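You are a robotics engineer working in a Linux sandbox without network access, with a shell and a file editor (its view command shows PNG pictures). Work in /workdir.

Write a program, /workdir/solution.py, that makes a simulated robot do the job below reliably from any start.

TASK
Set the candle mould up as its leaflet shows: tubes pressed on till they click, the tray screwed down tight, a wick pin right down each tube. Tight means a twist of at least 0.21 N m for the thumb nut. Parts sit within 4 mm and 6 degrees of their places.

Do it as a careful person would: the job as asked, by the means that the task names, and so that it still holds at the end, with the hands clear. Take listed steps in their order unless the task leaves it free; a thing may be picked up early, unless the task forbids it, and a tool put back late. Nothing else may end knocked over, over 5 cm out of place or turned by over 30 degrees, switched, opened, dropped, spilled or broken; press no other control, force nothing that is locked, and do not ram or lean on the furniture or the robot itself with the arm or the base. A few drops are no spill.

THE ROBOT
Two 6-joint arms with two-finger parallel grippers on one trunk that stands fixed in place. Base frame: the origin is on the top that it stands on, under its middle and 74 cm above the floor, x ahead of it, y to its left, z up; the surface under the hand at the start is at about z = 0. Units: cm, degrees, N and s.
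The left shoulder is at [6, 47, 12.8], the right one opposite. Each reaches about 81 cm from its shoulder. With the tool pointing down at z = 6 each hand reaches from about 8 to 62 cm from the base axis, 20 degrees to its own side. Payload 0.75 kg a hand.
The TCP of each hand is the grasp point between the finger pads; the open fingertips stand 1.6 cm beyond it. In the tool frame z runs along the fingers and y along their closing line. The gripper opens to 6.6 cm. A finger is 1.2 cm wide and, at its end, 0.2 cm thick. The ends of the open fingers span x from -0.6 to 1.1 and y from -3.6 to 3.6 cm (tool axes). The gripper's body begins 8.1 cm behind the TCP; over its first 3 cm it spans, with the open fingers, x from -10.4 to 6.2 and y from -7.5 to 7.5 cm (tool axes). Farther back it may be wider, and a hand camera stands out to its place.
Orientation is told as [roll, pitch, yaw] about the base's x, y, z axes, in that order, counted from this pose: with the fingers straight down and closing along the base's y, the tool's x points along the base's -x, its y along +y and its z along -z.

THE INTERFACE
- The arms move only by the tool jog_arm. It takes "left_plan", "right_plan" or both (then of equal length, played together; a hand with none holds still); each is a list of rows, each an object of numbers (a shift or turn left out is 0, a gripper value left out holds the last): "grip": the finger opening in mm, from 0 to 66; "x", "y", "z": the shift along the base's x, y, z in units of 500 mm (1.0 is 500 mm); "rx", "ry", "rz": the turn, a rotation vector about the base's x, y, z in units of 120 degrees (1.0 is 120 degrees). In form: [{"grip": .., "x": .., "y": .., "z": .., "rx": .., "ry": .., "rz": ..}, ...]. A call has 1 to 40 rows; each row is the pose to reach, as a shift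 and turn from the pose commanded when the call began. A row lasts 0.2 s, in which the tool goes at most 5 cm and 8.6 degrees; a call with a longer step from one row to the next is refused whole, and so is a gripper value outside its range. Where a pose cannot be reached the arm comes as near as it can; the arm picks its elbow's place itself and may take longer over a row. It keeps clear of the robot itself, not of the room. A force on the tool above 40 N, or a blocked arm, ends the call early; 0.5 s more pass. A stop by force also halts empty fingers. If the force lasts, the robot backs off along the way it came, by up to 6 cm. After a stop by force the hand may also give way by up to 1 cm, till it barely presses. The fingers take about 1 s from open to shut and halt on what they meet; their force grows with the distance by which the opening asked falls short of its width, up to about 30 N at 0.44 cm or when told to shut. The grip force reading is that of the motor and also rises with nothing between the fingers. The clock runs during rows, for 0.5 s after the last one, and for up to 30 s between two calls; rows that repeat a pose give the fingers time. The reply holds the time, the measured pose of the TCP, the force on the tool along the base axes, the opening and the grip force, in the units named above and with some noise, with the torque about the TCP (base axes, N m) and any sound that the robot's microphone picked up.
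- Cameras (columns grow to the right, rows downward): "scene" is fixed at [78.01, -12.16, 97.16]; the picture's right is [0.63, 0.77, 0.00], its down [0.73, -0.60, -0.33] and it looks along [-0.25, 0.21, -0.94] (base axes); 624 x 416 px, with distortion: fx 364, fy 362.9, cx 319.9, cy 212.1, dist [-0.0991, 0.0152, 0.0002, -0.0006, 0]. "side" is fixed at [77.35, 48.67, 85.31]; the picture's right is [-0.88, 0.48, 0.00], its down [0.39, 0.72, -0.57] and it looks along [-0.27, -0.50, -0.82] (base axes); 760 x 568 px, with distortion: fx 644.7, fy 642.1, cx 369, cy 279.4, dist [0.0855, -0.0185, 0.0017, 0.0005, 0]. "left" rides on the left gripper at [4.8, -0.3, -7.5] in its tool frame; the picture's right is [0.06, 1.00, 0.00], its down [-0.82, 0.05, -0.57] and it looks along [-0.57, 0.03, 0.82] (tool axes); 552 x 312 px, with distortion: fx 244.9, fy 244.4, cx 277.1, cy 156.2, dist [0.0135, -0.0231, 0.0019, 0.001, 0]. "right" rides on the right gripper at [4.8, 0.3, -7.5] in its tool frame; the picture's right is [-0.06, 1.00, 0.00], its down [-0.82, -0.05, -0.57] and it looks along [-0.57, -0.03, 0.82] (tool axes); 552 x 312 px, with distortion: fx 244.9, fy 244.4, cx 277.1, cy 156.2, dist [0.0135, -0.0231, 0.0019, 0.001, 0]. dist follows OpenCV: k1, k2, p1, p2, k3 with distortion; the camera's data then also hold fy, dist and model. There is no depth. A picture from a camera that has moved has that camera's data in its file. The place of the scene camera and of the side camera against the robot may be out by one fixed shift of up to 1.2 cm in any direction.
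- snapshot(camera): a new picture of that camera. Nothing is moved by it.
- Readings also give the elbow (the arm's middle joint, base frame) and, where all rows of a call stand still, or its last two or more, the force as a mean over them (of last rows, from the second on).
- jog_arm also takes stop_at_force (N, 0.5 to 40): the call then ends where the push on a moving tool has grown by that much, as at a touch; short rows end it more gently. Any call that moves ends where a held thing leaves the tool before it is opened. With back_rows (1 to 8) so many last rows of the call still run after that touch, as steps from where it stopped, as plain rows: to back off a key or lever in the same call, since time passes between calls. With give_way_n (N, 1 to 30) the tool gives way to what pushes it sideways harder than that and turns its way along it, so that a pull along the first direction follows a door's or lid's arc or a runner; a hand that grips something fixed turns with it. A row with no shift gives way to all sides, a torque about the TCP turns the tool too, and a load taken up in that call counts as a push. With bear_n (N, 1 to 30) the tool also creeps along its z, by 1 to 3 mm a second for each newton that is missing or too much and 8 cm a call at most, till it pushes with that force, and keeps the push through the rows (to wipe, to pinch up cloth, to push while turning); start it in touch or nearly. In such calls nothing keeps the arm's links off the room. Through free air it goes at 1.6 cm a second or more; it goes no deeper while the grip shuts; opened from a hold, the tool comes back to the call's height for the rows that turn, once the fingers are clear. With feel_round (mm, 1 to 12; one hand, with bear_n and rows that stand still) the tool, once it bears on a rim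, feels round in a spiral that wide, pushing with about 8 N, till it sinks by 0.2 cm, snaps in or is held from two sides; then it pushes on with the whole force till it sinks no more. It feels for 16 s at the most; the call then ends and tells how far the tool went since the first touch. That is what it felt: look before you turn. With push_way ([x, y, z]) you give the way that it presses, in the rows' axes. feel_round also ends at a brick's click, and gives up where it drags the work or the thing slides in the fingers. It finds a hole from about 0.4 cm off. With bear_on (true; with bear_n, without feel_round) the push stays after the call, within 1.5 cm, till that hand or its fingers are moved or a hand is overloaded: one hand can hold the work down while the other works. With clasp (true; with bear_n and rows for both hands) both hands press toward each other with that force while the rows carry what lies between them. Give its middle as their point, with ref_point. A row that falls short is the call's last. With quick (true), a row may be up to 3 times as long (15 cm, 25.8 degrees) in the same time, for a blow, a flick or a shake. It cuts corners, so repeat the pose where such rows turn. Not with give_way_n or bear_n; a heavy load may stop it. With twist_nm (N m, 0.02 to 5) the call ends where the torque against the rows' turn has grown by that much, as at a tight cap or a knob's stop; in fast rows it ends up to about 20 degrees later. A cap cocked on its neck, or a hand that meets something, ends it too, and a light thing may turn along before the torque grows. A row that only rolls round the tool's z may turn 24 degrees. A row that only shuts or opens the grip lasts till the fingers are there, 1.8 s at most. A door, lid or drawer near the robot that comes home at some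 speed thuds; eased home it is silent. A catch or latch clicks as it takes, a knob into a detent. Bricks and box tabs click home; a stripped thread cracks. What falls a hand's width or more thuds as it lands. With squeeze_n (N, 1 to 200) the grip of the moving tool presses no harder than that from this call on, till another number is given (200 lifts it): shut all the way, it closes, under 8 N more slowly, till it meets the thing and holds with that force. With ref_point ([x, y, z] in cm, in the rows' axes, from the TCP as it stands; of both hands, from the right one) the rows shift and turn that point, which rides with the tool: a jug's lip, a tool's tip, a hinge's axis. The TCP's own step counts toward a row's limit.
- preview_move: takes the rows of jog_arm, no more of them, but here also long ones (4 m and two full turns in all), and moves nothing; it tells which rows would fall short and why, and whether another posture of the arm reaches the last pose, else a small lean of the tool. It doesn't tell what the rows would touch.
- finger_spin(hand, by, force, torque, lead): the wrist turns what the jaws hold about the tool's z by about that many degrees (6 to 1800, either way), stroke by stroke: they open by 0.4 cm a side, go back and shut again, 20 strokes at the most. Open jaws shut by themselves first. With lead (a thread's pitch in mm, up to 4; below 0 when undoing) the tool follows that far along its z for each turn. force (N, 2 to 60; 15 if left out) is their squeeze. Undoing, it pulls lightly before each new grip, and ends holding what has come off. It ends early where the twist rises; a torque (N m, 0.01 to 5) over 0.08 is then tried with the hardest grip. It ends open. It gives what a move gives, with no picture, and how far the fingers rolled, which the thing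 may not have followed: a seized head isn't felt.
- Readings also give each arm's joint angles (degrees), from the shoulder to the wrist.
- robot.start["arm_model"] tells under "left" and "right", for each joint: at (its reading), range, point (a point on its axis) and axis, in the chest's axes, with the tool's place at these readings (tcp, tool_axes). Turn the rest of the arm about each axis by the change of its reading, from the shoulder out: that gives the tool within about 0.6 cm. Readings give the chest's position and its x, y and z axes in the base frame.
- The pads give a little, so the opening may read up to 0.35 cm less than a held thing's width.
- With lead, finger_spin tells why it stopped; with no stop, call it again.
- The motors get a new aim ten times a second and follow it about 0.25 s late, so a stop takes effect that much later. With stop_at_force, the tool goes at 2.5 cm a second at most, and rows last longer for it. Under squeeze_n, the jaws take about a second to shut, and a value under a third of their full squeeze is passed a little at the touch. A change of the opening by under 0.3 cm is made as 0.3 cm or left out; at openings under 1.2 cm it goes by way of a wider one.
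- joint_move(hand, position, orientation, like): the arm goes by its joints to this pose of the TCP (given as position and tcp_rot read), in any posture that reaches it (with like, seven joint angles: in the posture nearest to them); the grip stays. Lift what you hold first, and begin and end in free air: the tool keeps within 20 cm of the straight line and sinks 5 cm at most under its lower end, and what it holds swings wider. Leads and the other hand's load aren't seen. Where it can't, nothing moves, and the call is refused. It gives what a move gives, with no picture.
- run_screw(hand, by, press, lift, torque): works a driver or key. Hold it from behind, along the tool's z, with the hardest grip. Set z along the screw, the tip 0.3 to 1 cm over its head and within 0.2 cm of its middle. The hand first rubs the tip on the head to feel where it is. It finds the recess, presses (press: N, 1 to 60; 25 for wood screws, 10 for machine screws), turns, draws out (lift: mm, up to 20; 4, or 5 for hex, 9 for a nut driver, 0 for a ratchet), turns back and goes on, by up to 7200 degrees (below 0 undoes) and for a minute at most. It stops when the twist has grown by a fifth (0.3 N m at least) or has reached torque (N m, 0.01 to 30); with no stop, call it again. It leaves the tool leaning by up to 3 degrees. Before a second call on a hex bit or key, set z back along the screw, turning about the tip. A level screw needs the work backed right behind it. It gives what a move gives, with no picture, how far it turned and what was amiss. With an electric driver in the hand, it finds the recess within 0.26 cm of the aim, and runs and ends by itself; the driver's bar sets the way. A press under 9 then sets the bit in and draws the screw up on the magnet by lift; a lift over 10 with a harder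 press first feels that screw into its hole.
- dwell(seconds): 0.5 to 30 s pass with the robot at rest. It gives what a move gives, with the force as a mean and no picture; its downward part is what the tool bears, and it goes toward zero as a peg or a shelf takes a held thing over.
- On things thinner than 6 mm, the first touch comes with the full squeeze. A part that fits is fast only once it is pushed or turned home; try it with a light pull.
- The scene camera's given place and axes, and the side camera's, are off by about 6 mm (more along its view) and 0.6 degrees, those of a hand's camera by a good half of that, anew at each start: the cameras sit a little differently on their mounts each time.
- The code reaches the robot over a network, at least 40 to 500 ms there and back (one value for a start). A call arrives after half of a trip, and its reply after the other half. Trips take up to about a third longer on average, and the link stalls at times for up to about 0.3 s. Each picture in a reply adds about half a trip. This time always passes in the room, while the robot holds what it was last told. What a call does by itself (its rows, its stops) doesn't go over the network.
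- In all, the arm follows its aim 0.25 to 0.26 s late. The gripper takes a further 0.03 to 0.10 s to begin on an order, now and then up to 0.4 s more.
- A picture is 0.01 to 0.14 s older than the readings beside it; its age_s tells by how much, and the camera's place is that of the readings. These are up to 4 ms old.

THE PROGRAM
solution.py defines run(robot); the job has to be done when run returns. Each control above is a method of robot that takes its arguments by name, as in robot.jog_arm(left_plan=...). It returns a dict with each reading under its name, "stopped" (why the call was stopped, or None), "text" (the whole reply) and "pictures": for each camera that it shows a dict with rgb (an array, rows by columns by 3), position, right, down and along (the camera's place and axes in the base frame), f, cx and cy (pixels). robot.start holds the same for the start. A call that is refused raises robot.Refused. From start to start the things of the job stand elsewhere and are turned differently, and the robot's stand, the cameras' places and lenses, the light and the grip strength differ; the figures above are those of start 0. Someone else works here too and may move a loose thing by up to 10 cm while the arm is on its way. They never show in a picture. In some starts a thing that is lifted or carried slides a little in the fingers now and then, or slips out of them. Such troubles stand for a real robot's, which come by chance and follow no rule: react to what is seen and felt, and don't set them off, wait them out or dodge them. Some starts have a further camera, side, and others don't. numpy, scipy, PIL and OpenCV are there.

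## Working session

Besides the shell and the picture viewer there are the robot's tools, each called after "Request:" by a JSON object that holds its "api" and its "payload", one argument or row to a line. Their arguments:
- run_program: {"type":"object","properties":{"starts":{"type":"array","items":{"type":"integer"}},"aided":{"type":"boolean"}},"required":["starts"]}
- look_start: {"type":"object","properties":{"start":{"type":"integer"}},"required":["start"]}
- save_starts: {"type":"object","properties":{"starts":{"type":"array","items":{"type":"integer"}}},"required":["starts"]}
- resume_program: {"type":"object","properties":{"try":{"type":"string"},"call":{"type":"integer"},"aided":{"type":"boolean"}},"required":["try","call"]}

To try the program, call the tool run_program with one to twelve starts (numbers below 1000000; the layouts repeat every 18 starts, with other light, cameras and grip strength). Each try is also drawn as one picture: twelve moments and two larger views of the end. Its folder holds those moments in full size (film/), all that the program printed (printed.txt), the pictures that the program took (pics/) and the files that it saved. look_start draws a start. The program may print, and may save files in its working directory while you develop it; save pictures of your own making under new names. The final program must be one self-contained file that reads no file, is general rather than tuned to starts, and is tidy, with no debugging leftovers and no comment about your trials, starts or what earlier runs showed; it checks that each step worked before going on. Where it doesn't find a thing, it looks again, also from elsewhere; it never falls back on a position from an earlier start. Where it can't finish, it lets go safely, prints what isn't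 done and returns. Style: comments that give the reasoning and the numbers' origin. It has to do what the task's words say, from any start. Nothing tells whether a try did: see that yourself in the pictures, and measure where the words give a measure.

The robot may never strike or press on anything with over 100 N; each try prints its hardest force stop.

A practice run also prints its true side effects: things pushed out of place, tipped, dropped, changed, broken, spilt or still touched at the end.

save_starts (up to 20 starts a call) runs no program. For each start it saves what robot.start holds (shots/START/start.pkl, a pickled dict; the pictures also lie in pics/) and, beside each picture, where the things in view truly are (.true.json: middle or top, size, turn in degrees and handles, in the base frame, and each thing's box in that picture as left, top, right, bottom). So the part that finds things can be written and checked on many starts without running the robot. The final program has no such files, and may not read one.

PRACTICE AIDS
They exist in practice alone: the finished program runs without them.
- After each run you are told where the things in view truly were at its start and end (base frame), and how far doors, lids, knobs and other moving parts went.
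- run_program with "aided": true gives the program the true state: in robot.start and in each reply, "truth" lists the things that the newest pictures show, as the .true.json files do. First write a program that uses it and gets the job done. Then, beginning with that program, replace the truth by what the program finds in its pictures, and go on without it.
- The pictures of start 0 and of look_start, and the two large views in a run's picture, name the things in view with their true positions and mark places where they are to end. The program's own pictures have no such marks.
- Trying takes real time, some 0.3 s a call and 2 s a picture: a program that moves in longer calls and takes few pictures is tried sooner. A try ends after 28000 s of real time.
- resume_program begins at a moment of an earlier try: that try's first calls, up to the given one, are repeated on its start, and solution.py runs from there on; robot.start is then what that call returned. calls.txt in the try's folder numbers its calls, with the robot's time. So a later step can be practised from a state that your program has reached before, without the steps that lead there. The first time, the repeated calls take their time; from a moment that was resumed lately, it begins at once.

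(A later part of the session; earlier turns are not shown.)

```bash
cd /workdir && cat src/e_find.py src/f_bench.py src/g_plan.py
```

```text
# ---------------------------------------------------------------------------------------------
# Finding things: every way of lying is tried at every place, in all pictures at once; the best
# guesses are then fitted, and one is believed only if the pictures have most of its edges.
# ---------------------------------------------------------------------------------------------
TABLE = (14, 78, -64, 64)  # x and y from, to: what the two arms can reach in front of them


def ground(rig, thing, places, margin=0.0):
    """The height of what a thing would rest on at these places; NaN under the leaflet."""
    height = np.zeros(len(places))
    for under in rig.things:
        if under.found and under is not thing and under.shape.boxes and not isinstance(under.parent, Arm):
            x, y, z = apply(inverse(under.pose), places).T
            corner = under.shape.boxes[0][1]
            if under.name == "leaflet":  # its flap reaches 20 cm back
                height[(np.abs(x) < corner[0] + 1) & (0 < y) & (np.hypot(y, z) < 21)] = np.nan
            elif not thing.shape.boxes:
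                over = (np.abs(x) < corner[0] - margin) & (np.abs(y) < corner[1] - margin)
                height = np.maximum(height, over * (under.place[2] + corner[2]))
    return height


def rest(rig, thing):
    """A loose thing touches the ground somewhere, which tells its distance better than its size."""
    points = apply(thing.pose, thing.shape.points)
    gaps = points[:, 2] - ground(rig, thing, points * (1, 1, 0), 0.3)
    gaps = np.where(gaps > -0.5, gaps, points[:, 2])  # beside a board, not in it
    if gaps.min() < 0.5 and not thing.shape.boxes and not thing.parent:
        rig.belief.learn(thing.shifts(points[gaps.argmin()])[2:], [-gaps.min()], [0.06])


def sweep(rig, views, thing, poses, region, step):
    """Scores and poses of the best places. Over a tile a thing's outline keeps its looks."""
    side, paint, guesses = 12 if len(views) > 1 else 20, thing.shape.paint, []
    tile = grid(np.arange(0, side, step), np.arange(0, side, step), [0])
    for x, y in itertools.product(*(np.arange(a, b - 1, side) + side / 2 for a, b in (region[:2], region[2:]))):
        offsets = tile - tile.mean(0)
        offsets[:, 2] = ground(rig, thing, offsets + (x, y, 0))
        offsets = offsets[np.isfinite(offsets[:, 2])]
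        scores = np.zeros((len(poses), len(offsets)))
        for view in views:
            middle = apply(poses[0], thing.middle) + (x, y, 0)
            depth, at = (middle - view.eye) @ view.pose[:3, 2], view.project(middle + offsets)
            if depth < 8 or not ((at > -20) & (at < view.size + 20)).all(1).any():
                continue
            moves = (at - view.project(middle)).astype(np.float32)[:, None]
            blur = min((1.2, 2.5, 5), key=lambda b: abs(b - 0.7 * step * view.focal[0] / depth))
            for score, m in zip(scores, poses):
                trace = Trace(view, thing, shifted(m, (x, y, 0)))
                if trace.weight > 3:
                    pick = np.searchsorted(np.cumsum(trace.weights), (np.arange(48) + 0.5) / 48 * trace.weight)
                    score += view.nearness(paint, blur, view.way(trace.normals[pick]),
                                           trace.uv[pick].astype(np.float32) + moves).mean(1)
                    for sign, spots in zip((0.8, -0.8), trace.spots()):
                        at = view.project(spots[::len(spots) // 24 + 1]).astype(np.float32) + moves
                        score += sign * view.painted(paint, at).sum(1) / max(1, at.shape[1])
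        for k in np.argsort(-scores, axis=None)[:100]:
            which, where = divmod(k, len(offsets))
            guesses.append((scores[which, where], shifted(poses[which], offsets[where] + (x, y, 0))))
    kept = []
    for score, m in sorted(guesses, key=lambda g: -g[0])[:600]:  # of near guesses, two unlike ones
        close = [other for _, other in kept if norm(other[:3, 3] - m[:3, 3]) < 0.7 * thing.radius + 0.8]
        if len(close) < 2 and all(apart(m, other) > (1.2, 0) or apart(m, other)[1] > 20 for other in close):
            kept.append((score, m))
    return [m for score, m in kept if score > 0.3 * kept[0][0]]


def backing(views, thing):
    """How well the views bear a thing out where it is thought to be, 0 to 1."""
    traces = [t for view in views for t in gather(view, [thing])[0]]
    weights = np.sqrt([t.weight for t in traces])
    return weights @ [t.support() * (0.4 + 0.6 * t.colour()) for t in traces] / (weights.sum() + 1)


def clash(a, b):
    """Whether thing a lies deeper in b than the fits can err, or is b again. A tube may stand round a peg."""
    points = apply(inverse(b.pose) @ a.pose, np.vstack([a.shape.spots, a.middle]))
    return b.shape.distance(points).min() < -0.5 or a.name == b.name and norm(points[-1] - b.middle) < 1.7


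def upside_down(thing):
    return thing.name == "nut" and bool(thing.pose[2, 2] < -0.5)


def ways_of_lying(thing):
    """Groups of poses over the origin, the doubt about such a guess, and the search's step."""
    def round_about(yaws, tilt=0, x=0.0, z=0.0):
        return [pose(rot_z(yaw)) @ pose(rot_y(tilt), (x, 0, z)) for yaw in yaws]

    if thing.name == "leaflet":  # it leans back, toward the robot
        return ([[m @ pose(rot_x(-LEAFLET_LEAN)) for m in round_about(range(54, 127, 3))]],
                doubt((5, 5, 0.01), (1.5, 0.01, 3)), 0.8)
    if thing.name == "tube":  # on its side or on end
        return ([round_about(range(0, 180, 6), 90, z=TUBE_RADIUS[thing.kind]), round_about([0], z=TUBE_LENGTH / 2)],
                doubt((5, 5, 0.2), (3, 3, 5)), 0.5)
    if thing.name == "nut":  # flat, either way up; leaning on a board's edge, or on its rim
        leans = ((15, 1.0), (42, 1.25), (90, 1.5), (155, 1.35))  # the tilt, and the middle's height
        return ([round_about([0], tilt, z=NUT_HEIGHT / 2) for tilt in (0, 180)]
                + [[m for tilt, z in leans for m in round_about(range(0, 360, 30), tilt, z=z)]],
                doubt((5, 5, 0.3), 8), 0.4)
    if thing.name == "pin":  # on its tip and its head, or still in its block
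        return ([round_about(range(0, 360, 4), 87, -PIN_LENGTH / 2, 0.15), round_about([0])],
                doubt((5, 5, 0.2), (3, 3, 4)), 0.4)
    yaws = range(0, 360 if thing.name == "pin board" else 180, 6 if "board" in thing.name else 4)
    if thing.name == "foot" and thing.pose[:3, 3].any():  # its seats keep their ends
        yaws = np.arange(-88, 90, 4) + heading(thing.pose[:, 0])
    return [round_about(yaws)], doubt((5, 5, 0.005), (0.01, 0.01, 3)), 0.6


def find(rig, views, wanted, region, least):
    """Look for these things, which are of one name, and put down those that show."""
    for view in views:
        view.hiders = [(thing, None) for thing in rig.things if thing.found and not thing.parent in wanted]
        gather(view, [])
    views = sorted(views, key=lambda view: view.eye[2] / view.focal[0])
    bare, saved, tried = [view.leftovers() for view in views], rig.belief.save(), []

    def try_at(thing, m):
        thing.put(m, ways_of_lying(thing)[1])
        for view in views:
            fit(rig.belief, view, [thing], least=0.35, within=0.4)
        rest(rig, thing)

    for thing in {thing.kind: thing for thing in wanted}.values():
        groups, _, step = ways_of_lying(thing)
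        for poses in groups:
            for m in sweep(rig, bare, thing, poses, region, step)[:3 + (len(wanted) if len(poses) > 1 else 0)]:
                try_at(thing, m)
                tried.append((backing(views, thing) * (1 - 0.15 * upside_down(thing)), thing.kind, thing.pose))
                rig.belief.restore(saved)
                thing.found = False
    # A slim tube's outline fits the bright part of a stout one, but not the other way round.
    for support, kind, m in sorted(tried, key=lambda t: -t[0] * (1.2 if t[1] == "stout" else 1)):
        for thing in [t for t in wanted if t.kind == kind and not t.found and support > least][:1]:
            thing.put(m, ways_of_lying(thing)[1])
            thing.found = not any(clash(thing, other) or clash(other, thing) for other in rig.things
                                  if other.found and thing not in (other, other.parent))
            if thing.found:
                try_at(thing, m)
    return tried


# ---------------------------------------------------------------------------------------------
# Keeping track of the things of the job.
# ---------------------------------------------------------------------------------------------
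def square(middle, half):
    return middle[0] - half, middle[0] + half, middle[1] - half, middle[1] + half


class Bench(Rig):
    def __init__(self, robot):
        super().__init__(robot)
        self.leaflet, self.foot, self.tray = (self.add(*part) for part in (
            ("leaflet", leaflet_shape()), ("foot", foot_shape()), ("tray", tray_shape())))
        self.tube_board = self.add("tube board", tube_board_shape())
        self.pin_board = self.add("pin board", pin_board_shape())
        # One more than there are of each kind, so that a mistaken one doesn't crowd out a true one.
        self.tubes = [self.add("tube", tube_shape(kind), kind) for kind in ("slim", "stout") * 3]
        self.nuts = [self.add("nut", nut_shape()) for _ in range(3)]
        self.pins = [self.add("pin", pin_shape()) for _ in range(4)]
        self.fixed = [name for name in self.cameras if name not in self.arms]
        self.surveyed = False

    def landmarks(self):
        """Large things that rest on the table; the arms are corrected by them."""
        return [thing for thing in (self.foot, self.tray, self.tube_board, self.pin_board)
                if thing.found and thing.parent not in self.arms.values()]

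    def jolt(self, by):
        """The mould stands loose, and a touch may have shifted it by so many cm."""
        self.foot.loosen(doubt((by, by, 0), (0, 0, 5 * by)))

    def look(self, name, *things, least=0.3):
        """Take a picture; fit the landmarks to it, and then these things one by one."""
        view = self.view(name)
        view.verdict = fit(self.belief, view, [t for t in self.landmarks() if t not in things])
        for thing in things:
            view.verdict.update(fit(self.belief, view, [thing], least))
        return view

    def review(self, name):
        """Look, and seek anew the landmarks that aren't where they were."""
        view = self.look(name)
        for thing, support in view.verdict.items():
            if support is not None and support < 0.3 and not thing.parent and Trace(view, thing).weight > 30:
                self.seek_nearby(thing, [view])
        return view

    def seek_nearby(self, thing, views):
        """Someone may have moved it by 10 cm. If it doesn't show, it is left where it was."""
        saved, thing.found = self.belief.save(), False
        views = views + [self.look(name) for name in self.fixed if views[0].camera is not self.cameras[name]]
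        find(self, views, [thing], square(thing.place, 12), 0.4)
        if thing.found:
            return True
        self.belief.restore(saved)
        thing.found = True
        return False

    def park(self, *arms):
        for arm in arms or self.arms.values():
            if np.abs(arm.true - PARKED).max() > 5:
                self.travel(arm, PARKED, grip=None if arm.load else OPEN)

    def go(self, arm, goal, **options):
        """Travel, with the other arm parked first if it is in the way."""
        other = self.other(arm)
        if goal is None:
            raise Trouble("out of the %s arm's reach" % arm.side)
        try:
            if between(arm.balls(goal, arm.parts()), other.balls(other.true, other.parts())).min() > 6:
                return self.travel(arm, goal, **options)
        except Trouble:
            pass
        self.park(other)
        self.travel(arm, goal, **options)

    def overlook(self, point, distances=(32, 38), slopes=(90, 75, 60, 45), arm=None):
        """Bring a hand camera over a point, and tell what it sees; None if neither gets there."""
        points = point + grid((-10, 0, 10), (-10, 0, 10), [0])
        for arm in [arm] if arm else sorted(self.arms.values(), key=lambda a: norm(a.kin.shoulder - point)):
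            if not arm.load:
                for q in self.vantages(arm, points, distances, slopes, dislike=lambda sight: 3 + 3 * sight[2])[:2]:
                    try:
                        self.go(arm, q, grip=OPEN)
                        return self.review(arm.side)
                    except Trouble:
                        pass

    def hunt(self, pool, near, enough):
        """Look over the table, outward from `near`, for things of one name till `enough` gives a
        result. What was known of the loose ones in sight is dropped: they roll, or someone moves them."""
        wide = [self.review(name) for name in self.fixed]
        spots = [p for p in near * (1, 1, 0) + grid(np.arange(-4, 5) * 18, np.arange(-7, 8) * 18, [2])
                 if TABLE[0] < p[0] < TABLE[1] and TABLE[2] < p[1] < TABLE[3]]
        stale = [thing for thing in pool if thing.found and not thing.parent]
        for spot in sorted(spots, key=lambda p: norm(p - near)):
            view = self.overlook(spot)
            if view:
                for thing in [thing for thing in stale if np.abs(thing.place - spot)[:2].max() < 15]:
                    thing.found = False
                    stale.remove(thing)
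                find(self, [view] + wide, [thing for thing in pool if not thing.found], square(spot, 18), 0.33)
                result = enough()
                if result:
                    return result
        raise Trouble("no %s is to be seen where a hand can take it" % pool[0].name)

    def survey(self):
        """Find the large things from above before anything moves, then let each hand's camera
        see the foot from two sides, which shows how its joints read wrong."""
        start = [self.view(name, picture) for name, picture in self.robot.start["pictures"].items()]
        wide = [view for view in start if view.camera is self.cameras["scene"]]
        large = [self.leaflet, self.foot, self.tube_board, self.pin_board, self.tray]
        for second in (False, True):
            for thing in large:
                if not thing.found:
                    find(self, wide, [thing], TABLE, 0.35)
            self.park()
            wide = [self.look(name) for name in self.fixed]
        for thing in large[1:]:
            if not thing.found:
                self.hunt([thing], self.foot.place if self.foot.found else np.array([45.0, 0, 0]), lambda: thing.found)
        for pin, hole in zip(self.pins, PIN_HOLES):
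            pin.put(self.pin_board.pose @ pose(None, (*hole, BOARD_TOP)), doubt(0.05, 1), self.pin_board)
        for arm in self.arms.values():
            for distances, slopes in (((36,), (90, 75, 60)), ((24,), (50, 35))):
                self.overlook(self.foot.place + 2 * UP, distances, slopes, arm)
            self.park(arm)
        self.surveyed = True


# ---------------------------------------------------------------------------------------------
# Choosing how to take a thing: the grip has to suit both where it lies and where it is to go.
# ---------------------------------------------------------------------------------------------
PAD_MIDDLE = 0.3  # the pads' middle along the tool's x
HOVER = 7.0  # from this far off the hand takes a last look
SPINS = [pose(rot_z(a)) for a in range(0, 360, 15)]
FLIP = pose(rot_x(180))
# How far a thing is lifted off its place, and from how far over its goal it is lowered.
RISES = {"tube": (6, 4), "tray": (4, 6.5), "nut": (4, 4), "pin": (10.5, 10.5)}
DETOUR = 6  # what it costs to set a thing down and take it anew

# `pose` is the tool in the held thing's frame; `tip` is how the thing tips as the pads close on it.
Grip = collections.namedtuple("Grip", "cost pose width tip", defaults=[np.eye(4)])
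Stance = collections.namedtuple("Stance", "cost pose way")  # the tool there; its way to and fro
Plan = collections.namedtuple("Plan", "cost arm thing grip take give goal")


class Place:
    """Where a thing is to go: a pose in the frame of a base, or else on the table."""

    def __init__(self, base, at, kind=None):
        self.base, self.at, self.kind = base, at, kind
        self.thing, self.fast = None, False  # what is in it, and whether that is clicked or tight

    @property
    def pose(self):
        return self.base.pose @ self.at if self.base else self.at

    def fill(self, thing):
        self.thing = thing
        thing.put(self.pose, doubt(0.05, 3 / thing.radius), self.base)


def grip_at(point, tilt, roll, depth, azimuth=0):
    """The tool in a thing's frame, with this point of it between the pads, `depth` beyond the TCP."""
    return pose(leaning(azimuth, tilt, roll), point) @ pose(None, (-PAD_MIDDLE, 0, -depth))


def low_grip(x, y, floor, tilt, roll, azimuth=0):
    """A grip whose fingertips stay 3 mm above the height `floor`, on which the thing rests."""
    return grip_at((x, y, floor + 0.3 + 0.7 * math.cos(tilt * DEG) + 0.55 * math.sin(tilt * DEG)),
                   tilt, roll, 0.9, azimuth)


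def width(thing):
    return 2 * {"tube": TUBE_RADIUS.get(thing.kind), "nut": NUT_RADIUS, "pin": PIN_HEAD_RADIUS,
                "tray": TRAY_WIDTH / 2}[thing.name]


def grips(thing, poor):
    """The ways to hold it. A grip's tilt is the one that it will have on the mould."""
    leans, across = list(itertools.product((0, 10, 20, 30, 40, 50, 60, 70), (0, 180))), width(thing)
    if thing.name == "tube":  # pressing is the harder for the wrist, the more it is tilted
        places = [(z, 1.15) for z in (3.7, 2.5, 0.5, -1.5)] + [(3.7, 0.5)] if poor else [(2.5, 0.5), (0.5, 0.5)]
        return [Grip((tilt / 60) ** 2 + abs(2.5 - z) / 3 + (roll == 0) / 2, grip_at((0, 0, z), tilt, roll, depth), across)
                for tilt in range(25, 76 + 10 * poor, 10) for roll in (0, 180) for z, depth in places]
    if thing.name == "tray":  # across both walls or by one, but not where a fingertip would catch in a large hole
        holds = [(x, y, 0) for x in ((6.5, 9) if poor else (0, 5.2, 7.5)) for y in (0, -2.62, 2.62)]
        holds += [(10, y, 90 * way) for y in ((-1.4, 1.4) if poor else (0,)) for way in (-1, 1)]
        square = [Grip((tilt / 50) ** 2 + (x / 4) ** 2 + (y != 0 or azimuth != 0) / 2,
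                       low_grip(-x, y, TRAY_FLOOR, tilt + 5 * poor, roll, azimuth), TRAY_WALL if y or azimuth else across)
                  for tilt, roll in leans for x, y, azimuth in holds]
        # At the end of its reach the hand has to lean away from a side wall, and so tips the tray up.
        return square + [Grip((tilt / 50) ** 2 + (x / 4) ** 2 + tip / 5, low_grip(-x, y, 0.35, tilt, roll), TRAY_WALL,
                              pose(rot_x(-tip * np.sign(y)), (0, y, 0)) @ pose(None, (0, -y, 0)))
                         for tilt, roll in leans * poor for x in (7, 8.8) for y in (-2.62, 2.62) for tip in (12, 22)]
    if thing.name == "nut":
        return [Grip((tilt / 30) ** 2 + (side is FLIP), side @ low_grip(0, 0, -NUT_HEIGHT / 2, tilt, roll), across)
                for tilt, roll in leans * (not poor) for side in (np.eye(4), FLIP)[:1 + upside_down(thing)]]
    # The own camera sees a pin's tip past its head, and within the picture, only at some tilts.
    # A pin that lies has to be taken with the very fingertips, or they would meet the table.
    holds = [(0.5, 1.3), (0.5, 1.45), (1.0, 1.35)] if poor else [(1.0, 0.9)]
    return [Grip((tilt / 60) ** 2 + 1.5 * (tilt in (20, 30) if roll else tilt > 10),
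                 grip_at((0, 0, PIN_LENGTH - below), tilt, roll, depth), across)
            for tilt, roll in leans + [(80, 180)] * poor for below, depth in holds]


def likenesses(thing, m, flips=False):
    """The poses in which the thing looks just as it does in this one."""
    if thing.name == "tray":
        return [m, m @ SPINS[12]]
    if abs(m[2, 2]) < 0.99:  # let one of them have the hand straight above
        m = m @ pose(rot_z(heading(-m[2, :2])))
    return [m @ flip @ spin for flip in (np.eye(4), FLIP)[:1 + (flips and thing.name == "tube")] for spin in SPINS]


class Planner(Bench):
    def crowding(self, arm, poses, parts, but):
        """What it costs to be so near to things. The farther a part of the arm is from the
        fingertips, the more room it needs; from the wrist on, it is 8 mm at the very least."""
        joints = [arm.reach(m, 0) for m in poses]
        if any(q is None for q in joints):
            return np.inf
        balls = np.array([arm.balls(q, parts) for q in joints])
        need = 0.25 + 0.1 * np.linalg.norm(balls[0, :, :3] - poses[0][:3, 3], axis=1)
        soft = [thing for thing in self.tubes + self.nuts if thing.parent is None]
        gaps = self.gaps(arm, balls, but, alone=True, soft=soft)
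        tight = (2 - gaps / need).clip(0) ** 2
        return np.inf if (gaps < 0.8 * (need > 2)).any() else tight.max() + 0.05 * tight.sum() / len(poses)

    def stance(self, arm, poses, opening, rise, bound=np.inf, but=()):
        """The cheapest of these tool poses from which the hand can also go up by `rise`. What has
        failed twice is tried at another angle, and what goes on failing, elsewhere or by the other arm."""
        options, parts, best = [], hand_balls(min(OPEN, opening)), Stance(bound, None, None)
        for m in poses:
            q = arm.reach(m) if m[2, 2] < 0.1 and abs(m[2, 1]) < 0.75 else None
            above = None if q is None else arm.reach(shifted(m, rise * UP))
            if above is not None:
                near = [angle for far, angle in (apart(m, other) for other in arm.tried) if far < 3]
                stale = 4 * max(0, sum(angle < 22 for angle in near) - 1) + 4 * max(0, len(near) - 2) ** 2
                options.append((max(arm.strain(q), arm.strain(above)) + 4 * m[2, 1] ** 2 + stale, m))
        for cost, m in sorted(options, key=lambda option: option[0]):
            if cost < best.cost:
                cost += self.crowding(arm, [m], parts, but)
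            for extra, way in enumerate((-m[:3, 2], unit(UP - m[:3, 2]), UP)):
                if cost + extra / 3 < best.cost:
                    path = [shifted(m, way * d) for d in (1.5, 3, 5, HOVER)]
                    total = cost + extra / 3 + self.crowding(arm, path, parts, but)
                    best = Stance(total, m, way) if total < best.cost else best
        return best

    def extend(self, plans, m, giving, bound=np.inf, every=False):
        """Add to each plan a stance for taking or giving its thing in pose m. Tells the plans that
        cost less than `bound`, the cheapest first; unless `every`, only that one counts."""
        longer, thing = [], plans[0].thing if plans else None
        poses = plans and likenesses(thing, m, flips=not giving)
        for plan in plans:
            if plan.cost < bound:
                tool = plan.grip.pose if giving else plan.grip.tip @ plan.grip.pose
                stance = self.stance(plan.arm, [m @ tool for m in poses], plan.grip.width + 1.6 - 0.6 * giving,
                                     RISES[thing.name][giving], bound - plan.cost, [thing] * (not np.allclose(m, thing.pose)))
                if stance.pose is not None:
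                    longer.append(plan._replace(cost=plan.cost + stance.cost, **{"give" if giving else "take": stance}))
                    bound = bound if every else longer[-1].cost
        return sorted(longer, key=lambda plan: plan.cost)

    def endings(self, blanks, goals):
        """The ways to give a thing at the goals. Those far from the thing's side of the table
        come first: a filled place is in the hand's way."""
        thing = blanks[0].thing
        shoulder = min((arm.kin.shoulder for arm in self.arms.values()), key=lambda s: norm(s - thing.place))
        order = sorted(goals, key=lambda goal: -norm(goal.pose[:3, 3] - shoulder))
        plans = [plan._replace(cost=plan.cost + 13 * skipped * (thing.name != "nut"), goal=goal)
                 for skipped, goal in enumerate(order) if goal.kind == thing.kind
                 for plan in self.extend(blanks, goal.pose, True, every=True)]
        plans.sort(key=lambda plan: plan.cost)
        # Once the mould is built up, its tray may be the only place that both hands reach.
        relays = [self.tray.pose @ pose(None, (x, 0, TRAY_FLOOR + NUT_HEIGHT / 2))
                  for x in np.arange(-5.4, 5.5, 1.8) if thing in self.nuts]
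        plans += [plan._replace(cost=plan.cost + DETOUR + onward.cost, goal=Place(None, spot))
                  for spot in relays for onward in self.extend(plans, spot, False)[:1]
                  for plan in self.extend(blanks, spot, True, every=True)]
        return sorted(plans, key=lambda plan: plan.cost)

    def bare_places(self, thing):
        """Places on the table where there is room for the thing. Not all that lies about is known,
        nor the table's edge; so as far as the scene camera can see, it has to show bare wood there."""
        places = grid(np.arange(27, 67, 3), np.arange(-51, 52, 3), [0])
        room = np.min([other.shape.distance(apply(inverse(other.pose), places + UP)) for other in self.things
                       if other.found and other is not thing], 0)
        places = places[(room > (8 if thing in self.pins else width(thing) / 2 + 1.6))
                        & (ground(self, self.nuts[0], places) == 0)]
        view, patches = self.samples["scene"], places[:, None] + grid(*[np.linspace(-3.5, 3.5, 6)] * 2, [0])
        view.hiders = self.hiders()
        shown = view.shows(patches.reshape(-1, 3)).reshape(patches.shape[:2])
        wood = shown & (view.painted("wood", view.project(patches)) > 0.4)
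        return places[wood.sum(1) > np.maximum(0.9 * shown.sum(1), 16)]

    def spots(self, thing):
        """Poses in which a small thing can be set down on the table. A nut is turned over in two
        quarter turns, by way of its rim; the fingers need room under a pin. A tube may also stand
        in the tray, which is still on the table then."""
        m = {"tube": pose(None, TUBE_LENGTH / 2 * UP), "pin": pose(rot_y(90), (-PIN_LENGTH / 2, 0, 1.3)),
             "nut": pose(rot_y(90), NUT_RADIUS * UP) if upside_down(thing) else pose(None, NUT_HEIGHT / 2 * UP)
             }.get(thing.name)
        if m is None:
            return []
        places = [*self.random.permutation(self.bare_places(thing))]
        places += [apply(self.tray.pose, (x, 0, TRAY_FLOOR)) for x in np.linspace(-7, 7, 5) if thing in self.tubes]
        return [pose(rot_z(self.random.uniform(0, 360)), place) @ m for place in places]

    def choose(self, pool, goals, poor=False):
        """The best plan for any loose thing of the pool, or None. Its goal is one of the given
        ones, or else a place on the table from which the thing is to be taken anew."""
        kinds = [goal.kind for goal in goals]
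        blanks = {thing: [Plan(grip.cost, arm, thing, grip, None, None, None) for arm in self.arms.values()
                          for grip in grips(thing, False) + grips(thing, True) * poor]
                  for thing in pool if thing.found and thing.parent in (None, self.pin_board) and thing.kind in kinds}
        endings = {thing: self.endings(plans, goals) for thing, plans in blanks.items()}
        best = Plan(np.inf, *[None] * 6)
        for thing, plans in endings.items():
            best = (self.extend(plans, thing.pose, False, best.cost) or [best])[0]
        for thing, plans in endings.items():
            spare = best.cost - DETOUR - (plans[0].cost if plans else np.inf)
            beginnings = self.extend(blanks[thing], thing.pose, False, spare, every=True) if spare > 0 else []
            for spot in self.spots(thing) if beginnings else ():
                for first in self.extend(beginnings, spot, True, best.cost - DETOUR - plans[0].cost)[:1]:
                    for second in self.extend(plans, spot, False, best.cost - DETOUR - first.cost)[:1]:
                        best = first._replace(cost=first.cost + second.cost + DETOUR, goal=Place(None, spot))
        if not poor and (not best.arm or max(best.take.cost, best.give.cost) > 6):
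            return self.choose(pool, goals, True)
        return best if best.arm else None
```

```bash
cd /workdir && cat src/h_hand.py
```

```text
# ---------------------------------------------------------------------------------------------
# Taking a thing, and putting it into its place.
# ---------------------------------------------------------------------------------------------
class Handler(Planner):
    def inspect(self, arm, thing):
        """From close by: is it there, a tube of the kind and a nut the way up that it seemed?
        Tells the thing that is there."""
        view, m = self.review(arm.side), thing.pose
        guesses = [(thing, m)] + [(thing, m @ FLIP)] * (thing in self.nuts)
        guesses += [(t, shifted(m, UP * (width(t) - width(thing)) / 2 * (abs(m[2, 2]) < 0.7))) for t in self.tubes
                    if thing in self.tubes and not t.found and t.kind != thing.kind][:1]
        saved, results, parent = self.belief.save(), [], thing.parent
        for (kind, at), doubts in itertools.product(guesses, (doubt((0.3, 0.3, 0.15), 3), doubt((1, 1, 0.25), (4, 4, 7)))):
            thing.found = False
            view.hiders = self.hiders()
            kind.put(at, np.minimum(doubts, ways_of_lying(kind)[1]), parent)
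            fit(self.belief, view, [kind])
            support = Trace(view, kind).support()
            odds = backing([view], kind) + support - 0.15 * norm(kind.place - m[:3, 3])
            results.append((odds - 0.2 * (kind is not thing or upside_down(kind)), support, kind, self.belief.save()))
            self.belief.restore(saved)
            kind.found = False
        _, support, kind, state = max(results, key=lambda result: result[0])
        if support < 0.45:
            thing.lose()
            return None
        self.belief.restore(state)
        kind.found = True
        rest(self, kind)
        return kind

    def take(self, plan):
        """Tells False if the thing isn't as the plan has it; nothing is touched then."""
        arm, thing, way, grip = plan.arm, plan.thing, plan.take.way, plan.grip.tip @ plan.grip.pose
        thing.relabel(inverse(thing.pose) @ plan.take.pose @ inverse(grip))
        was = thing.pose
        arm.tried.append(plan.take.pose)
        self.go(arm, arm.reach(shifted(plan.take.pose, HOVER * way), 0), grip=OPEN)
        if self.inspect(arm, thing) is not thing or (np.array(apart(was, thing.pose)) > (0.8, 8)).any():
            return False
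        arm.exit, arm.width = way, plan.grip.width
        self.glide(arm, shifted(thing.pose @ grip, 3.5 * way), grip=min(OPEN, arm.width + 1.6))
        thing.loosen(np.minimum(doubt(0.15, 1.5), ways_of_lying(thing)[1]))
        if (self.look(arm.side, thing).verdict[thing] or 0) < 0.3:
            raise Trouble("the %s has moved" % thing.name)
        rest(self, thing)
        self.settle(arm, shifted(thing.pose @ grip, 3.5 * way), 0.3, tries=2)
        for back in (0.8, 0):
            self.glide(arm, shifted(thing.pose @ grip, back * way), step=0.8)
            self.settle(arm, shifted(thing.pose @ grip, back * way), 0.15, tries=2)
        self.grip(arm, 0)
        if not -min(0.45, arm.width / 2) < arm.opening - arm.width < 0.25:
            raise Trouble("the fingers closed to %.1f cm on the %s" % (arm.opening, thing.name))
        # The pads centre it and square it up; along them it stays where it was.
        held, grip = inverse(arm.pose) @ thing.pose @ plan.grip.tip, plan.grip.pose
        at = apply(held, grip[:3, 3]) * (1, 0, 1)
        held[:3, :3] = swing(held[:3, :3] @ grip[:3, 1], (0, 1, 0)) @ held[:3, :3]
        held[:3, 3] += at - apply(held, grip[:3, 3])
        thing.put(arm.pose @ held, doubt((0.25, 0.08, 0.25), (1.5, 3, 1.5)), arm, arm.pose[:3, :3])
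        arm.load, arm.origin = thing, was
        self.glide(arm, shifted(arm.pose, RISES[thing.name][0] * UP), step=0.8)  # off a peg, out of a hole
        arm.exit = None
        self.look_at_load(arm, [arm.side], 1)
        return True

    def fetch(self, pool, near, goals):
        """Get one of the pool's things into a hand, in a grip that suits one of the goals. One
        that lies loose on the mould is in the way, so it comes first."""
        plan = None
        for _ in range(8):
            astray = [thing for thing in pool if thing.found and self.foot.shape.distance(
                apply(inverse(self.foot.pose), [thing.place * (1, 1, 0) + UP]))[0] < 0]
            plan = (self.choose(astray, goals) or plan and self.choose(pool, goals)
                    or self.hunt(pool, near, lambda: self.choose(pool, goals)))
            near = plan.thing.place
            if self.take(plan):
                if plan.goal.base:
                    return plan
                self.put_down(plan.arm, plan.goal.pose)
        raise Trouble("no %s came into a hand" % pool[0].name)

    def look_at_load(self, arm, cameras, slid):
        """It may have slid along the pads or turned between them, by about `slid` times 3 mm. If
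        a picture doesn't bear that out, the other has the first say, and then the load is sought
        farther off. One camera alone is easily fooled, so a far guess has to suit them all better."""
        thing, views, results = arm.load, [self.look(name) for name in cameras], []
        saved, was = self.belief.save(), thing.state
        near, far = doubt((0.3, 0.03, 0.3), (0.7, 4, 0.7)) * slid, doubt((0.7, 0.12, 0.7), (2.5, 14, 2.5))
        for doubts, order in itertools.product((near, far), (views, views[::-1])[:len(views)]):
            self.belief.restore(saved)
            thing.loosen(doubts, arm.pose[:3, :3], arm.pose[:3, 3])
            for view in order:  # the own camera is so near that it sees the load well or not at all
                fit(self.belief, view, [thing], 0.55 if view.camera.parent is arm else 0.35)
            seen = [trace.support() for view in views for trace in gather(view, [thing])[0]] or [1]
            if doubts is near and min(seen) > 0.55:
                return
            moved, turned = apart(np.eye(4), thing.state @ inverse(was))
            odds = np.mean(seen) - 0.08 * (doubts is far) - 0.1 * moved - 0.005 * turned
            results.append((odds, max(seen), self.belief.save()))
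        _, support, state = max(results, key=lambda result: result[0])
        self.belief.restore(state)
        if support < (0.3 if thing in self.tubes else 0.45):  # a tube mirrors the wood, which hides its outline
            raise Trouble("the %s isn't in the fingers as it should be" % thing.name)

    def aligned(self, arm, target):
        """The tool's pose that puts its load there, turning a round one as little as can be."""
        m = arm.load.pose
        if arm.load is self.tray:
            m = min(likenesses(self.tray, target), key=lambda option: apart(option, m)[1])
        else:
            m = pose(swing(m[:3, 2], target[:3, 2]) @ m[:3, :3], target[:3, 3])
        return m @ inverse(arm.load.state)

    def bring(self, arm, target):
        """Carry the load to above the target. Tells the stance in which it is to be let go."""
        thing, rise = arm.load, RISES[arm.load.name][1]
        poses = [m @ inverse(thing.state) for m in likenesses(thing, target)]
        give = self.stance(arm, poses, arm.width + 1, rise, but=[thing])
        if give.pose is None:
            raise Trouble("the %s can't be put in place as it is held" % thing.name)
        arm.tried.append(give.pose)
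        self.go(arm, arm.reach(shifted(give.pose, rise * UP), 0))
        return give

    def watch(self, arm, points, poses, across):
        """Have the other hand's camera look at these points, from clear of these poses of the
        tool and across the line of sight of the camera `across`. Tells the cameras to use."""
        other, sight = self.other(arm), unit((points.mean(0) - self.cameras[across].place) * (1, 1, 0))
        hidden = unit(arm.pose[:3, 1] * (1, 1, 0)) * (arm.load in self.nuts)  # from there, behind a finger
        joints = [q for q in (arm.reach(m, 0) for m in poses) if q is not None]
        avoid = np.vstack([arm.balls(q, arm.parts(OPEN)) for q in joints + [arm.true]])

        def dislike(line):
            return (1.5 if across == arm.side else 6) * (line @ sight) ** 2 + 4 * (unit(line[:2]) @ hidden[:2]) ** 4

        for q in self.vantages(other, points, (17, 21, 26), (20, 35, 50), avoid, dislike):
            try:
                self.travel(other, q, grip=OPEN)
                self.review(other.side)
                return [other.side, arm.side]
            except Trouble:
                if not arm.load:
                    raise
        self.park(other)
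        return [arm.side] + self.fixed

    def line_up(self, arm, cameras, target, height, fit):
        """Look and correct till the load is `height` over the target. Tells the doubt about where
        its tips are."""
        self.regain(arm)
        for _ in range(5):
            goal, before = shifted(self.aligned(arm, target.pose), height * UP), arm.q
            at, weights = apply(goal @ arm.load.state, fit.tips).mean(0), (1, 1, 0.3, fit.lever, fit.lever, fit.span)
            if self.settle(arm, goal, fit.within, at, weights, tries=0) < fit.within:
                break
            if apart(arm.pose, goal)[0] > 0.6:
                self.glide(arm, goal, step=0.8)
            if self.settle(arm, goal, 0.7 * fit.within, at, weights) > 0.4:
                raise Trouble("something holds the %s back" % arm.load.name)
            if arm.q is before:
                break
            self.look_at_load(arm, cameras, 0.1)
        rows = [arm.load.shifts(tip, target.base)[:2] for tip in apply(arm.load.pose, fit.tips)]
        return math.sqrt(max(np.linalg.eigvalsh(r @ self.belief.cov @ r.T)[-1] for r in rows))

    def height(self, thing, target, fit):
        """How far its tips are above their places; infinite if they are beside them."""
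        tips = apply(inverse(target.pose) @ thing.pose, fit.tips)
        aside = cdist(tips[:, :2], np.array(fit.tips)[:, :2]).min(1).max()
        return (tips - fit.tips)[:, 2].max() if aside < 0.45 else np.inf

    def enter(self, arm, target, fit, tries=5):
        """Carry the load over its place and start it into it. A camera tells little about the
        distance along its line of sight, so in doubt, or after a miss, it looks from another side.
        A nut, whose bore has only 1 mm to spare, or a tube can then also be felt into place."""
        thing, across, was = arm.load, arm.side, None
        self.jolt(0.1)
        for attempt in range(tries):
            if was is None:
                was, give = target.pose, self.bring(arm, target.pose)
            arm.exit, points = give.way, apply(target.pose, fit.mouth)
            cameras = self.watch(arm, points, [shifted(give.pose, d * give.way) for d in (0, HOVER)], across)
            across = cameras[0]
            if apart(was, target.pose)[0] > 2:  # someone has moved the mould
                self.back_off(arm)
                was = None
                continue
            base = Trace(self.samples[across], target.base)
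            if base.weight > 30 and base.support() < 0.2:
                raise Trouble("the mould isn't to be seen where it stood")
            self.look_at_load(arm, cameras, 0.1 if attempt == 1 else 1)
            if self.line_up(arm, cameras, target, fit.entry + fit.gap, fit) > fit.within / 2 and not attempt:
                continue
            self.sink(arm, points.mean(0), fit.gap + fit.dip)
            for feel in (False, True)[:1 + (attempt >= {"nut": 0, "tube": 2}.get(thing.name, tries))]:
                if feel:
                    self.stir(arm, points.mean(0))
                self.jolt(0.1 if feel else 0.05)
                self.look_at_load(arm, cameras, 0.4)
                if self.height(thing, target, fit) < fit.entry - fit.dip / 2:
                    return cameras
            self.sink(arm, points.mean(0), min(-0.3, thing.place[2] - target.pose[2, 3] - fit.entry) - fit.gap)
        raise Trouble("the %s doesn't go into its place" % thing.name)

    def back_off(self, arm):
        if arm.load and arm.exit is not None:
            arm.exit = None
            self.glide(arm, shifted(arm.pose, RISES[arm.load.name][1] * UP))

    def let_go(self, arm, parent=None):
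        """Open the fingers just enough, and leave by the way that was planned."""
        thing, arm.load = arm.load, None
        if thing:
            thing.put(thing.pose, doubt(0.15, 2), parent)
        self.grip(arm, min(OPEN, arm.width + 1))
        way, arm.exit = arm.exit, None
        away = [shifted(arm.pose, far * way) for far in np.arange(HOVER, 1, -1)]
        self.glide(arm, next((m for m in away if arm.reach(m, 0) is not None), away[-1]))

    def put_down(self, arm, spot):
        """Stand the load on a spot. The arm is soft, so it may aim 1 mm too low."""
        thing, arm.exit = arm.load, self.bring(arm, spot).way
        with contextlib.suppress(Trouble):  # even if it isn't seen, it is best let go near the table
            self.look_at_load(arm, [arm.side], 1)
        for height in (0.7, -0.1):
            self.glide(arm, shifted(self.aligned(arm, spot), height * UP), step=0.6)
        self.let_go(arm)
        thing.put(pose(spot[:3, :3], (*thing.place[:2], spot[2, 3])), doubt(0.2, 2))
```

```bash
cd /workdir && cat src/i_job.py; cat dev/q12.py
```

```text
# ---------------------------------------------------------------------------------------------
# The job.
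# ---------------------------------------------------------------------------------------------
TIGHT, ENOUGH = 0.21, 0.32  # N m: what is asked, and what leaves room for the reading's error
PATIENCE = 6  # failed steps in a row
FINGERTIP = 0.25  # its thickness

# How a part goes into its place. It first touches `entry` above it; it is lined up `gap` higher,
# with its leading `tips` right to `within`, and is in if it then goes `dip` deeper. A tilt
# counts with `lever` and a turn with `span`. `mouth` holds the points that a camera should see.
Fit = collections.namedtuple("Fit", "entry gap dip tips within lever span mouth")


def steady(readings):
    """The twist that these readings prove. One is 0.03 N m off, so it takes the mean of two
    successive ones, or a single one less 0.1."""
    return max(*np.convolve([0, *readings], (0.5, 0.5)), max(readings) - 0.1)


class Job(Handler):
    def __init__(self, robot):
        super().__init__(robot)
        self.seats = [Place(self.foot, pose(None, (x, 0, TUBE_TOP - TUBE_LENGTH / 2)), kind) for x, kind in SEATS]
        self.deck = Place(self.foot, pose(None, TUBE_TOP * UP))
        self.studs = [Place(self.foot, pose(None, (x, 0, THREAD_TOP + NUT_HEIGHT / 2))) for x in (-POST_X, POST_X)]
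        self.holes = [Place(self.tray, pose(None, (x, 0, TRAY_FLOOR + PIN_HEAD - PIN_LENGTH))) for x, _ in SEATS]

    def sits(self, arm, thing, target, cameras, shift, tilt):
        """Whether the thing that the arm has let go is seen within so much of the target. If so, it is
        taken to be there. A wrong no costs much, so it takes three looks from different sides."""
        point = thing.shape.spots.mean(0)
        deep = apply(target.at, point)[2] - apply(thing.state, point)[2]  # so far, the fingers slid down it
        left = shifted(thing.state, max(0, deep) * UP)
        self.jolt(0.1)
        for again in (1, 1, 0):
            thing.put(target.base.pose @ left, np.zeros(6), target.base)
            thing.loosen(doubt(0.2, tilt), pivot=apply(thing.pose, point))
            seen = max(self.look(name, thing).verdict[thing] or 0 for name in cameras)
            off = inverse(target.pose) @ thing.pose
            turned = min(apart(np.eye(4), m)[1] for m in likenesses(thing, off)) * (thing is self.tray)
            if seen > 0.4 and norm(apply(off, point) - point) < shift and max(
                    turned, angle_between(off[:3, 2], UP)) < tilt:
                target.fill(thing)
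                return True
            if again:
                cameras = self.watch(arm, apply(target.pose, thing.shape.spots), [], cameras[0])
        thing.put(thing.pose, doubt(0.2, 2))  # it counts as loose, and as in the way till a close look says no
        return False

    def fit_tube(self):
        plan = self.fetch(self.tubes, self.tube_board.place, [seat for seat in self.seats if not seat.thing])
        arm, tube, seat, clicks = plan.arm, plan.thing, plan.goal, self.clicks
        entry = PLUG_TOP - TUBE_TOP + TUBE_LENGTH
        mouth = around(TUBE_RADIUS[tube.kind] + 0.1, [entry + 0.3 - TUBE_LENGTH / 2])
        cameras = self.enter(arm, seat, Fit(entry, 0.5, 0.5, [-TUBE_LENGTH / 2 * UP], 0.1, 4, 0.3, mouth))
        self.press(arm, tube.state[:3, 3], range(4, 23, 3), 1.0)
        self.let_go(arm, self.foot)
        seat.fast = self.clicks > clicks
        if seat.fast:
            seat.fill(tube)
        elif not self.sits(arm, tube, seat, cameras, 0.35, 3):
            raise Trouble("the tube doesn't stand on its plug")

    def press_rim(self, seat):
        """The pads slip along steel at about 20 N. For more, the fingertips are set on the tube's
        rim, one on each side."""
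        tube, clicks, options = seat.thing, self.clicks, []
        opening = 2 * TUBE_RADIUS[tube.kind] - TUBE_WALL - FINGERTIP

        def top(height):
            return pose(None, tube.place + (TUBE_LENGTH / 2 + height) * UP)

        for arm, tilt, roll in itertools.product(self.arms.values(), (0, 15, 30, 45), (0, 180)):
            tip = np.array([PAD_MIDDLE + np.sign(tilt) * (-0.4 if roll else 0.5), 0, 1.6])  # its lowest corner
            poses = [top(0.8) @ spin @ pose(leaning(0, tilt, roll)) @ pose(None, -tip) for spin in SPINS]
            stance = self.stance(arm, poses, opening, 3, but=[tube])
            options.append((stance.cost + (tilt / 30) ** 2, arm, stance.pose, tip))
        _, arm, m, tip = min(options, key=lambda option: option[0])
        if m is None:
            raise Trouble("no hand gets onto the tube's rim")
        arm.tried.append(m)
        tool = pose(m[:3, :3]) @ pose(None, -tip)
        self.go(arm, arm.reach(shifted(m, 3 * UP), 0), grip=OPEN)
        self.review(arm.side)
        self.grip(arm, opening)
        arm.exit, arm.width = UP, opening
        for height in (1.5, 0.4):
            self.glide(arm, top(height) @ tool, step=0.8)
            self.look(arm.side, tube)
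            self.settle(arm, top(height) @ tool, 0.07, top(height)[:3, 3], (1, 1, 0.3, 1, 1, 0.1))
        self.sink(arm, top(0)[:3, 3], apply(arm.pose, tip)[2] - top(0)[2, 3])
        self.press(arm, tip, range(4, 38, 3), 1.2)
        self.jolt(0.1)
        arm.exit = None
        self.glide(arm, shifted(arm.pose, 4 * UP))
        if self.clicks == clicks:
            raise Trouble("the tube doesn't click")
        seat.fast = True

    def fit_tray(self):
        arm, entry = self.fetch([self.tray], self.tray.place, [self.deck]).arm, STUD_TOP - TUBE_TOP
        holes = grid((-POST_X, POST_X), [0], [0])
        mouth = np.vstack([around(0.6, [entry]) + hole for hole in holes])
        cameras = self.enter(arm, self.deck, Fit(entry, 0.4, 0.7, holes, 0.07, 4, POST_X, mouth))
        self.glide(arm, self.aligned(arm, self.deck.pose), step=0.4)
        self.let_go(arm, self.foot)
        if not self.sits(arm, self.tray, self.deck, cameras, 0.35, 2):
            raise Trouble("the tray doesn't lie on the tubes")

    def fit_nut(self):
        plan = self.fetch(self.nuts, self.pin_board.place, [stud for stud in self.studs if not stud.thing])
        entry, tip = STUD_TOP - THREAD_TOP, -NUT_HEIGHT / 2 * UP
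        fit = Fit(entry, 0.3, 0.7, [tip], 0.06, 1, 0.1, tip + around(0.6, (0.4, entry)))
        cameras = self.enter(plan.arm, plan.goal, fit)
        self.let_go(plan.arm, self.foot)
        if not self.sits(plan.arm, plan.thing, plan.goal, cameras, 0.4, 8):
            raise Trouble("the nut isn't on its stud")

    def strokes(self, stud):
        """The best arm and tool poses, in the foot's frame, for turning a nut clockwise. Upright, only
        the last joint turns; where the arm is too short for that, the hand leans and goes round on a
        cone. It stays at one height, with the fingertips 7 mm over the tray."""
        best, axis = (np.inf,), pose(None, (stud.at[0, 3], 0, THREAD_END + 0.6))
        for arm, tilt, roll in itertools.product(self.arms.values(), range(0, 41, 5), (0, 180)):
            grip = low_grip(0, 0, -0.3, tilt, roll) @ pose(None, (PAD_MIDDLE * (tilt == 0), 0, 0))
            arcs, last = [[]], None
            for angle in range(360, -360, -10) if (tilt / 20) ** 2 < best[0] else ():
                m = axis @ pose(rot_z(angle)) @ grip
                q = arm.reach(self.foot.pose @ m, 8)
                cost = np.inf if q is None or q[2] < 42 else arm.strain(q) + self.crowding(
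                    arm, [self.foot.pose @ m], hand_balls(2 * NUT_RADIUS + 1), [stud.thing])
                if cost > 8 or last is None or np.abs(q - last).max() > 30:
                    arcs.append([])
                if cost <= 8:
                    arcs[-1].append((cost, m))
                last = q
            for arc, n in itertools.product(arcs, (5, 7, 10, 15, 22)):
                for costs, poses in (zip(*arc[i:i + n]) for i in range(len(arc) - n + 1)):
                    best = min(best, (max(costs) + (tilt / 20) ** 2 + 2 * (tilt > 0) + 30 / (n - 1), arm, poses), key=lambda b: b[0])
        if len(best) == 1:
            raise Trouble("no hand can turn the nut")
        return best[1:]

    def stroke(self, arm, poses, stops, idle=None):
        """Turn through the poses, open, and turn back. Tells the twist that was read at the `stops`
        (numbers of poses). With `idle`, an empty stroke's readings, it takes the nut along, tells
        what comes on top of those, and goes no farther than is enough."""
        def turn_through(steps, lead, relax):
            path = [arm.reach(shifted(self.foot.pose @ poses[k], -lead * k / 36 * UP), -4) for k in steps]
            if any(q is None for q in path) or self.follow(arm, path, relax)["stopped"]:
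                raise Trouble("the %s hand can't go round the nut" % arm.side)

        self.jolt(0.04)
        self.look(arm.side)
        self.settle(arm, self.foot.pose @ poses[0], 0.15, weights=(1, 1, 0.6, 3, 3, 0.3), tries=2)
        if idle:
            self.grip(arm, 0)
            if abs(arm.opening - arm.width) > 0.4:
                raise Trouble("the fingers closed to %.1f cm on the nut" % arm.opening)
        read = []
        for begin, end in zip([0, *stops], stops):
            turn_through(range(begin + 1, end + 1), PITCH, False)
            read.append(arm.torque[2] - (idle(end) if idle else 0))
            if idle and steady(read) > ENOUGH:
                break
        self.play(arm, [arm.lead(arm.q, 0)], grip=arm.width + 1)
        turn_through(range(end - 1, -1, -1), 0, True)
        return read

    def screw(self, stud):
        """Stroke by stroke down the thread. The twist that is read in an empty stroke is the wrist's
        friction. Near the thread's end the twist is read at every pose, in which it grows by about
        0.05 N m. If the pads slip before it is ENOUGH, a few more strokes get what they can."""
        (arm, poses), nut = self.strokes(stud), stud.thing
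        self.park(self.other(arm))
        self.go(arm, arm.reach(shifted(self.foot.pose @ poses[0], 3.5 * UP), -4), grip=OPEN)
        self.review(arm.side)
        nut.loosen(doubt((0, 0, 0.4), 0))
        support = self.look(arm.side, nut).verdict[nut]
        if support is not None and support < 0.3:
            nut.lose()
            stud.thing = None
            raise Trouble("the nut is no longer on its stud")
        arm.exit, arm.width, steps = UP, width(nut), range(1, len(poses))
        self.glide(arm, shifted(self.foot.pose @ poses[0], 2.3 * UP), grip=arm.width + 1)
        self.settle(arm, shifted(self.foot.pose @ poses[0], 2.3 * UP), 0.15)
        self.glide(arm, self.foot.pose @ poses[0], step=0.7)
        idle = np.polynomial.Polynomial.fit(steps, self.stroke(arm, poses, steps), 2 if len(steps) > 6 else 0)
        best, hard, thread = 0, 0, (THREAD_TOP - THREAD_END) / PITCH
        for turns in np.arange(1, 36 * (thread + 4) / len(steps)) * len(steps) / 36:
            read = self.stroke(arm, poses, steps if hard or turns > thread - 0.7 else steps[-1:], idle)
            best, hard = max(best, steady(read)), hard + (max(read) > 0.17)
            note('F twist %.2f turns %.2f' % (best, turns), np.array(read), idle(np.array(steps)) if turns < len(steps) / 35 else '')
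            if best > ENOUGH or hard > 4 and best > TIGHT:
                break
        self.let_go(arm)
        self.jolt(0.3)
        self.tray.loosen(doubt((0.05, 0.05, 0.03), 0.2))  # its holes have 1 mm of play
        if best < TIGHT:
            raise Trouble("the nut has taken only %.2f N m" % best)
        stud.at = pose(None, (stud.at[0, 3], 0, THREAD_END + NUT_HEIGHT / 2))
        nut.put(stud.pose, doubt((0.05, 0.05, 0.5), 1), self.foot)
        cameras = self.watch(arm, apply(stud.pose, around(NUT_RADIUS, (-0.7, 0.7))), [], arm.side)
        if max(self.look(name, nut).verdict[nut] or 0 for name in cameras) > 0.5 and (
                nut.place[2] > stud.pose[2, 3] + 0.4):
            raise Trouble("the nut is tight before it is down")
        note('F nut', nut.place - stud.pose[:3, 3])
        nut.put(stud.pose, doubt(0.05, 1), self.foot)
        stud.fast = True

    def fit_pin(self):
        """The pin's round tip finds the hole from 1.5 mm off, and below that the plug's funnel."""
        plan = self.fetch(self.pins, self.pin_board.place, [hole for hole in self.holes if not hole.thing])
        arm, hole, entry = plan.arm, plan.goal, PIN_LENGTH - PIN_HEAD
        cameras = self.enter(arm, hole, Fit(entry, 0.4, 0.9, [np.zeros(3)], 0.07, 1.5, 0.1, around(0.3, (entry, entry + 2))), 8)
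        for height in (5, 2, 1.5, 0.05):  # it is set upright before its tip comes to the funnel
            self.glide(arm, shifted(self.aligned(arm, hole.pose), height * UP), step=0.5)
            if height >= 2:
                self.look_at_load(arm, cameras, 0.4)
        self.let_go(arm, self.tray)
        if not self.sits(arm, plan.thing, hole, cameras, 0.35, 5):
            raise Trouble("the pin isn't right down")

    def agenda(self):
        """What isn't done, each with the step that does it, in the leaflet's order."""
        if not self.surveyed:
            yield "the parts aren't found", self.survey
        for seat in self.seats:
            if seat.thing and not seat.fast:
                yield "a tube hasn't clicked", functools.partial(self.press_rim, seat)
        if not all(seat.thing for seat in self.seats):
            yield "not all tubes are on", self.fit_tube
        if not self.deck.thing:
            yield "the tray isn't on", self.fit_tray
        for stud in self.studs:
            if stud.thing and not stud.fast:
                yield "a nut isn't tight", functools.partial(self.screw, stud)
        if not all(stud.thing for stud in self.studs):
            yield "not both nuts are on", self.fit_nut
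        if not all(hole.thing for hole in self.holes):
            yield "not all wick pins are in", self.fit_pin

    def recover(self):
        """Get the hands free and out from among the things; each step is tried for itself."""
        for arm in self.arms.values():
            for step in (self.back_off, self.stow, self.stow, self.shed, self.shed, self.leave):
                try:
                    step(arm)
                except Trouble as trouble:
                    print("Trouble:", trouble)

    def stow(self, arm):
        """Set the load down on a free spot, or else lay it where it came from."""
        thing = arm.load
        if thing:
            held = [Plan(0, arm, thing, Grip(0, inverse(thing.state), arm.width), None, None, None)]
            costs = [(plan.cost + norm(spot[:3, 3] - thing.place) / 20, spot)
                     for spot in self.spots(thing) for plan in self.extend(held, spot, True)]
            self.put_down(arm, min(costs + [(20, arm.origin)], key=lambda option: option[0])[1])

    def shed(self, arm):
        """A load that is held askew is lowered just as it hangs, and let go 4 mm over the wood."""
        if arm.load:
            parts, level = arm.parts(), pose(arm.pose[:3, :3])
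            low = (apply(level, parts[:, :3])[:, 2] - parts[:, 3]).min()
            poses = [pose(None, place + (0.4 - low) * UP) @ spin @ level
                     for place in self.bare_places(arm.load) for spin in SPINS[::2]]
            stance = self.stance(arm, poses, arm.width + 1, 5, but=[arm.load])
            if stance.pose is None:
                raise Trouble("there is no place for the %s" % arm.load.name)
            self.go(arm, arm.reach(shifted(stance.pose, 5 * UP), 0))
            arm.exit = stance.way
            self.glide(arm, stance.pose, step=0.6)
            self.let_go(arm)

    def leave(self, arm):
        if arm.load or arm.exit is not None:
            arm.exit = UP if arm.exit is None else arm.exit
            self.let_go(arm)

    def work(self):
        """Each step checks its own result. One that fails is taken up anew, from what is seen then."""
        failures = 0
        while failures < PATIENCE:
            _, step = next(self.agenda(), (None, None))
            if not step:
                break
            try:
                step()
                failures = 0
                for arm in self.arms.values():
                    arm.tried = []
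            except Trouble as trouble:
                print("Trouble:", trouble)
                self.recover()
                failures += 1
        for arm in self.arms.values():
            with contextlib.suppress(Trouble):
                self.park(arm)
        return [what for what, _ in self.agenda()]


def run(robot):
    left = Job(robot).work()
    print("Not done: %s." % "; ".join(left) if left else "The mould is set up.")
def run(robot):
    full(robot)
```

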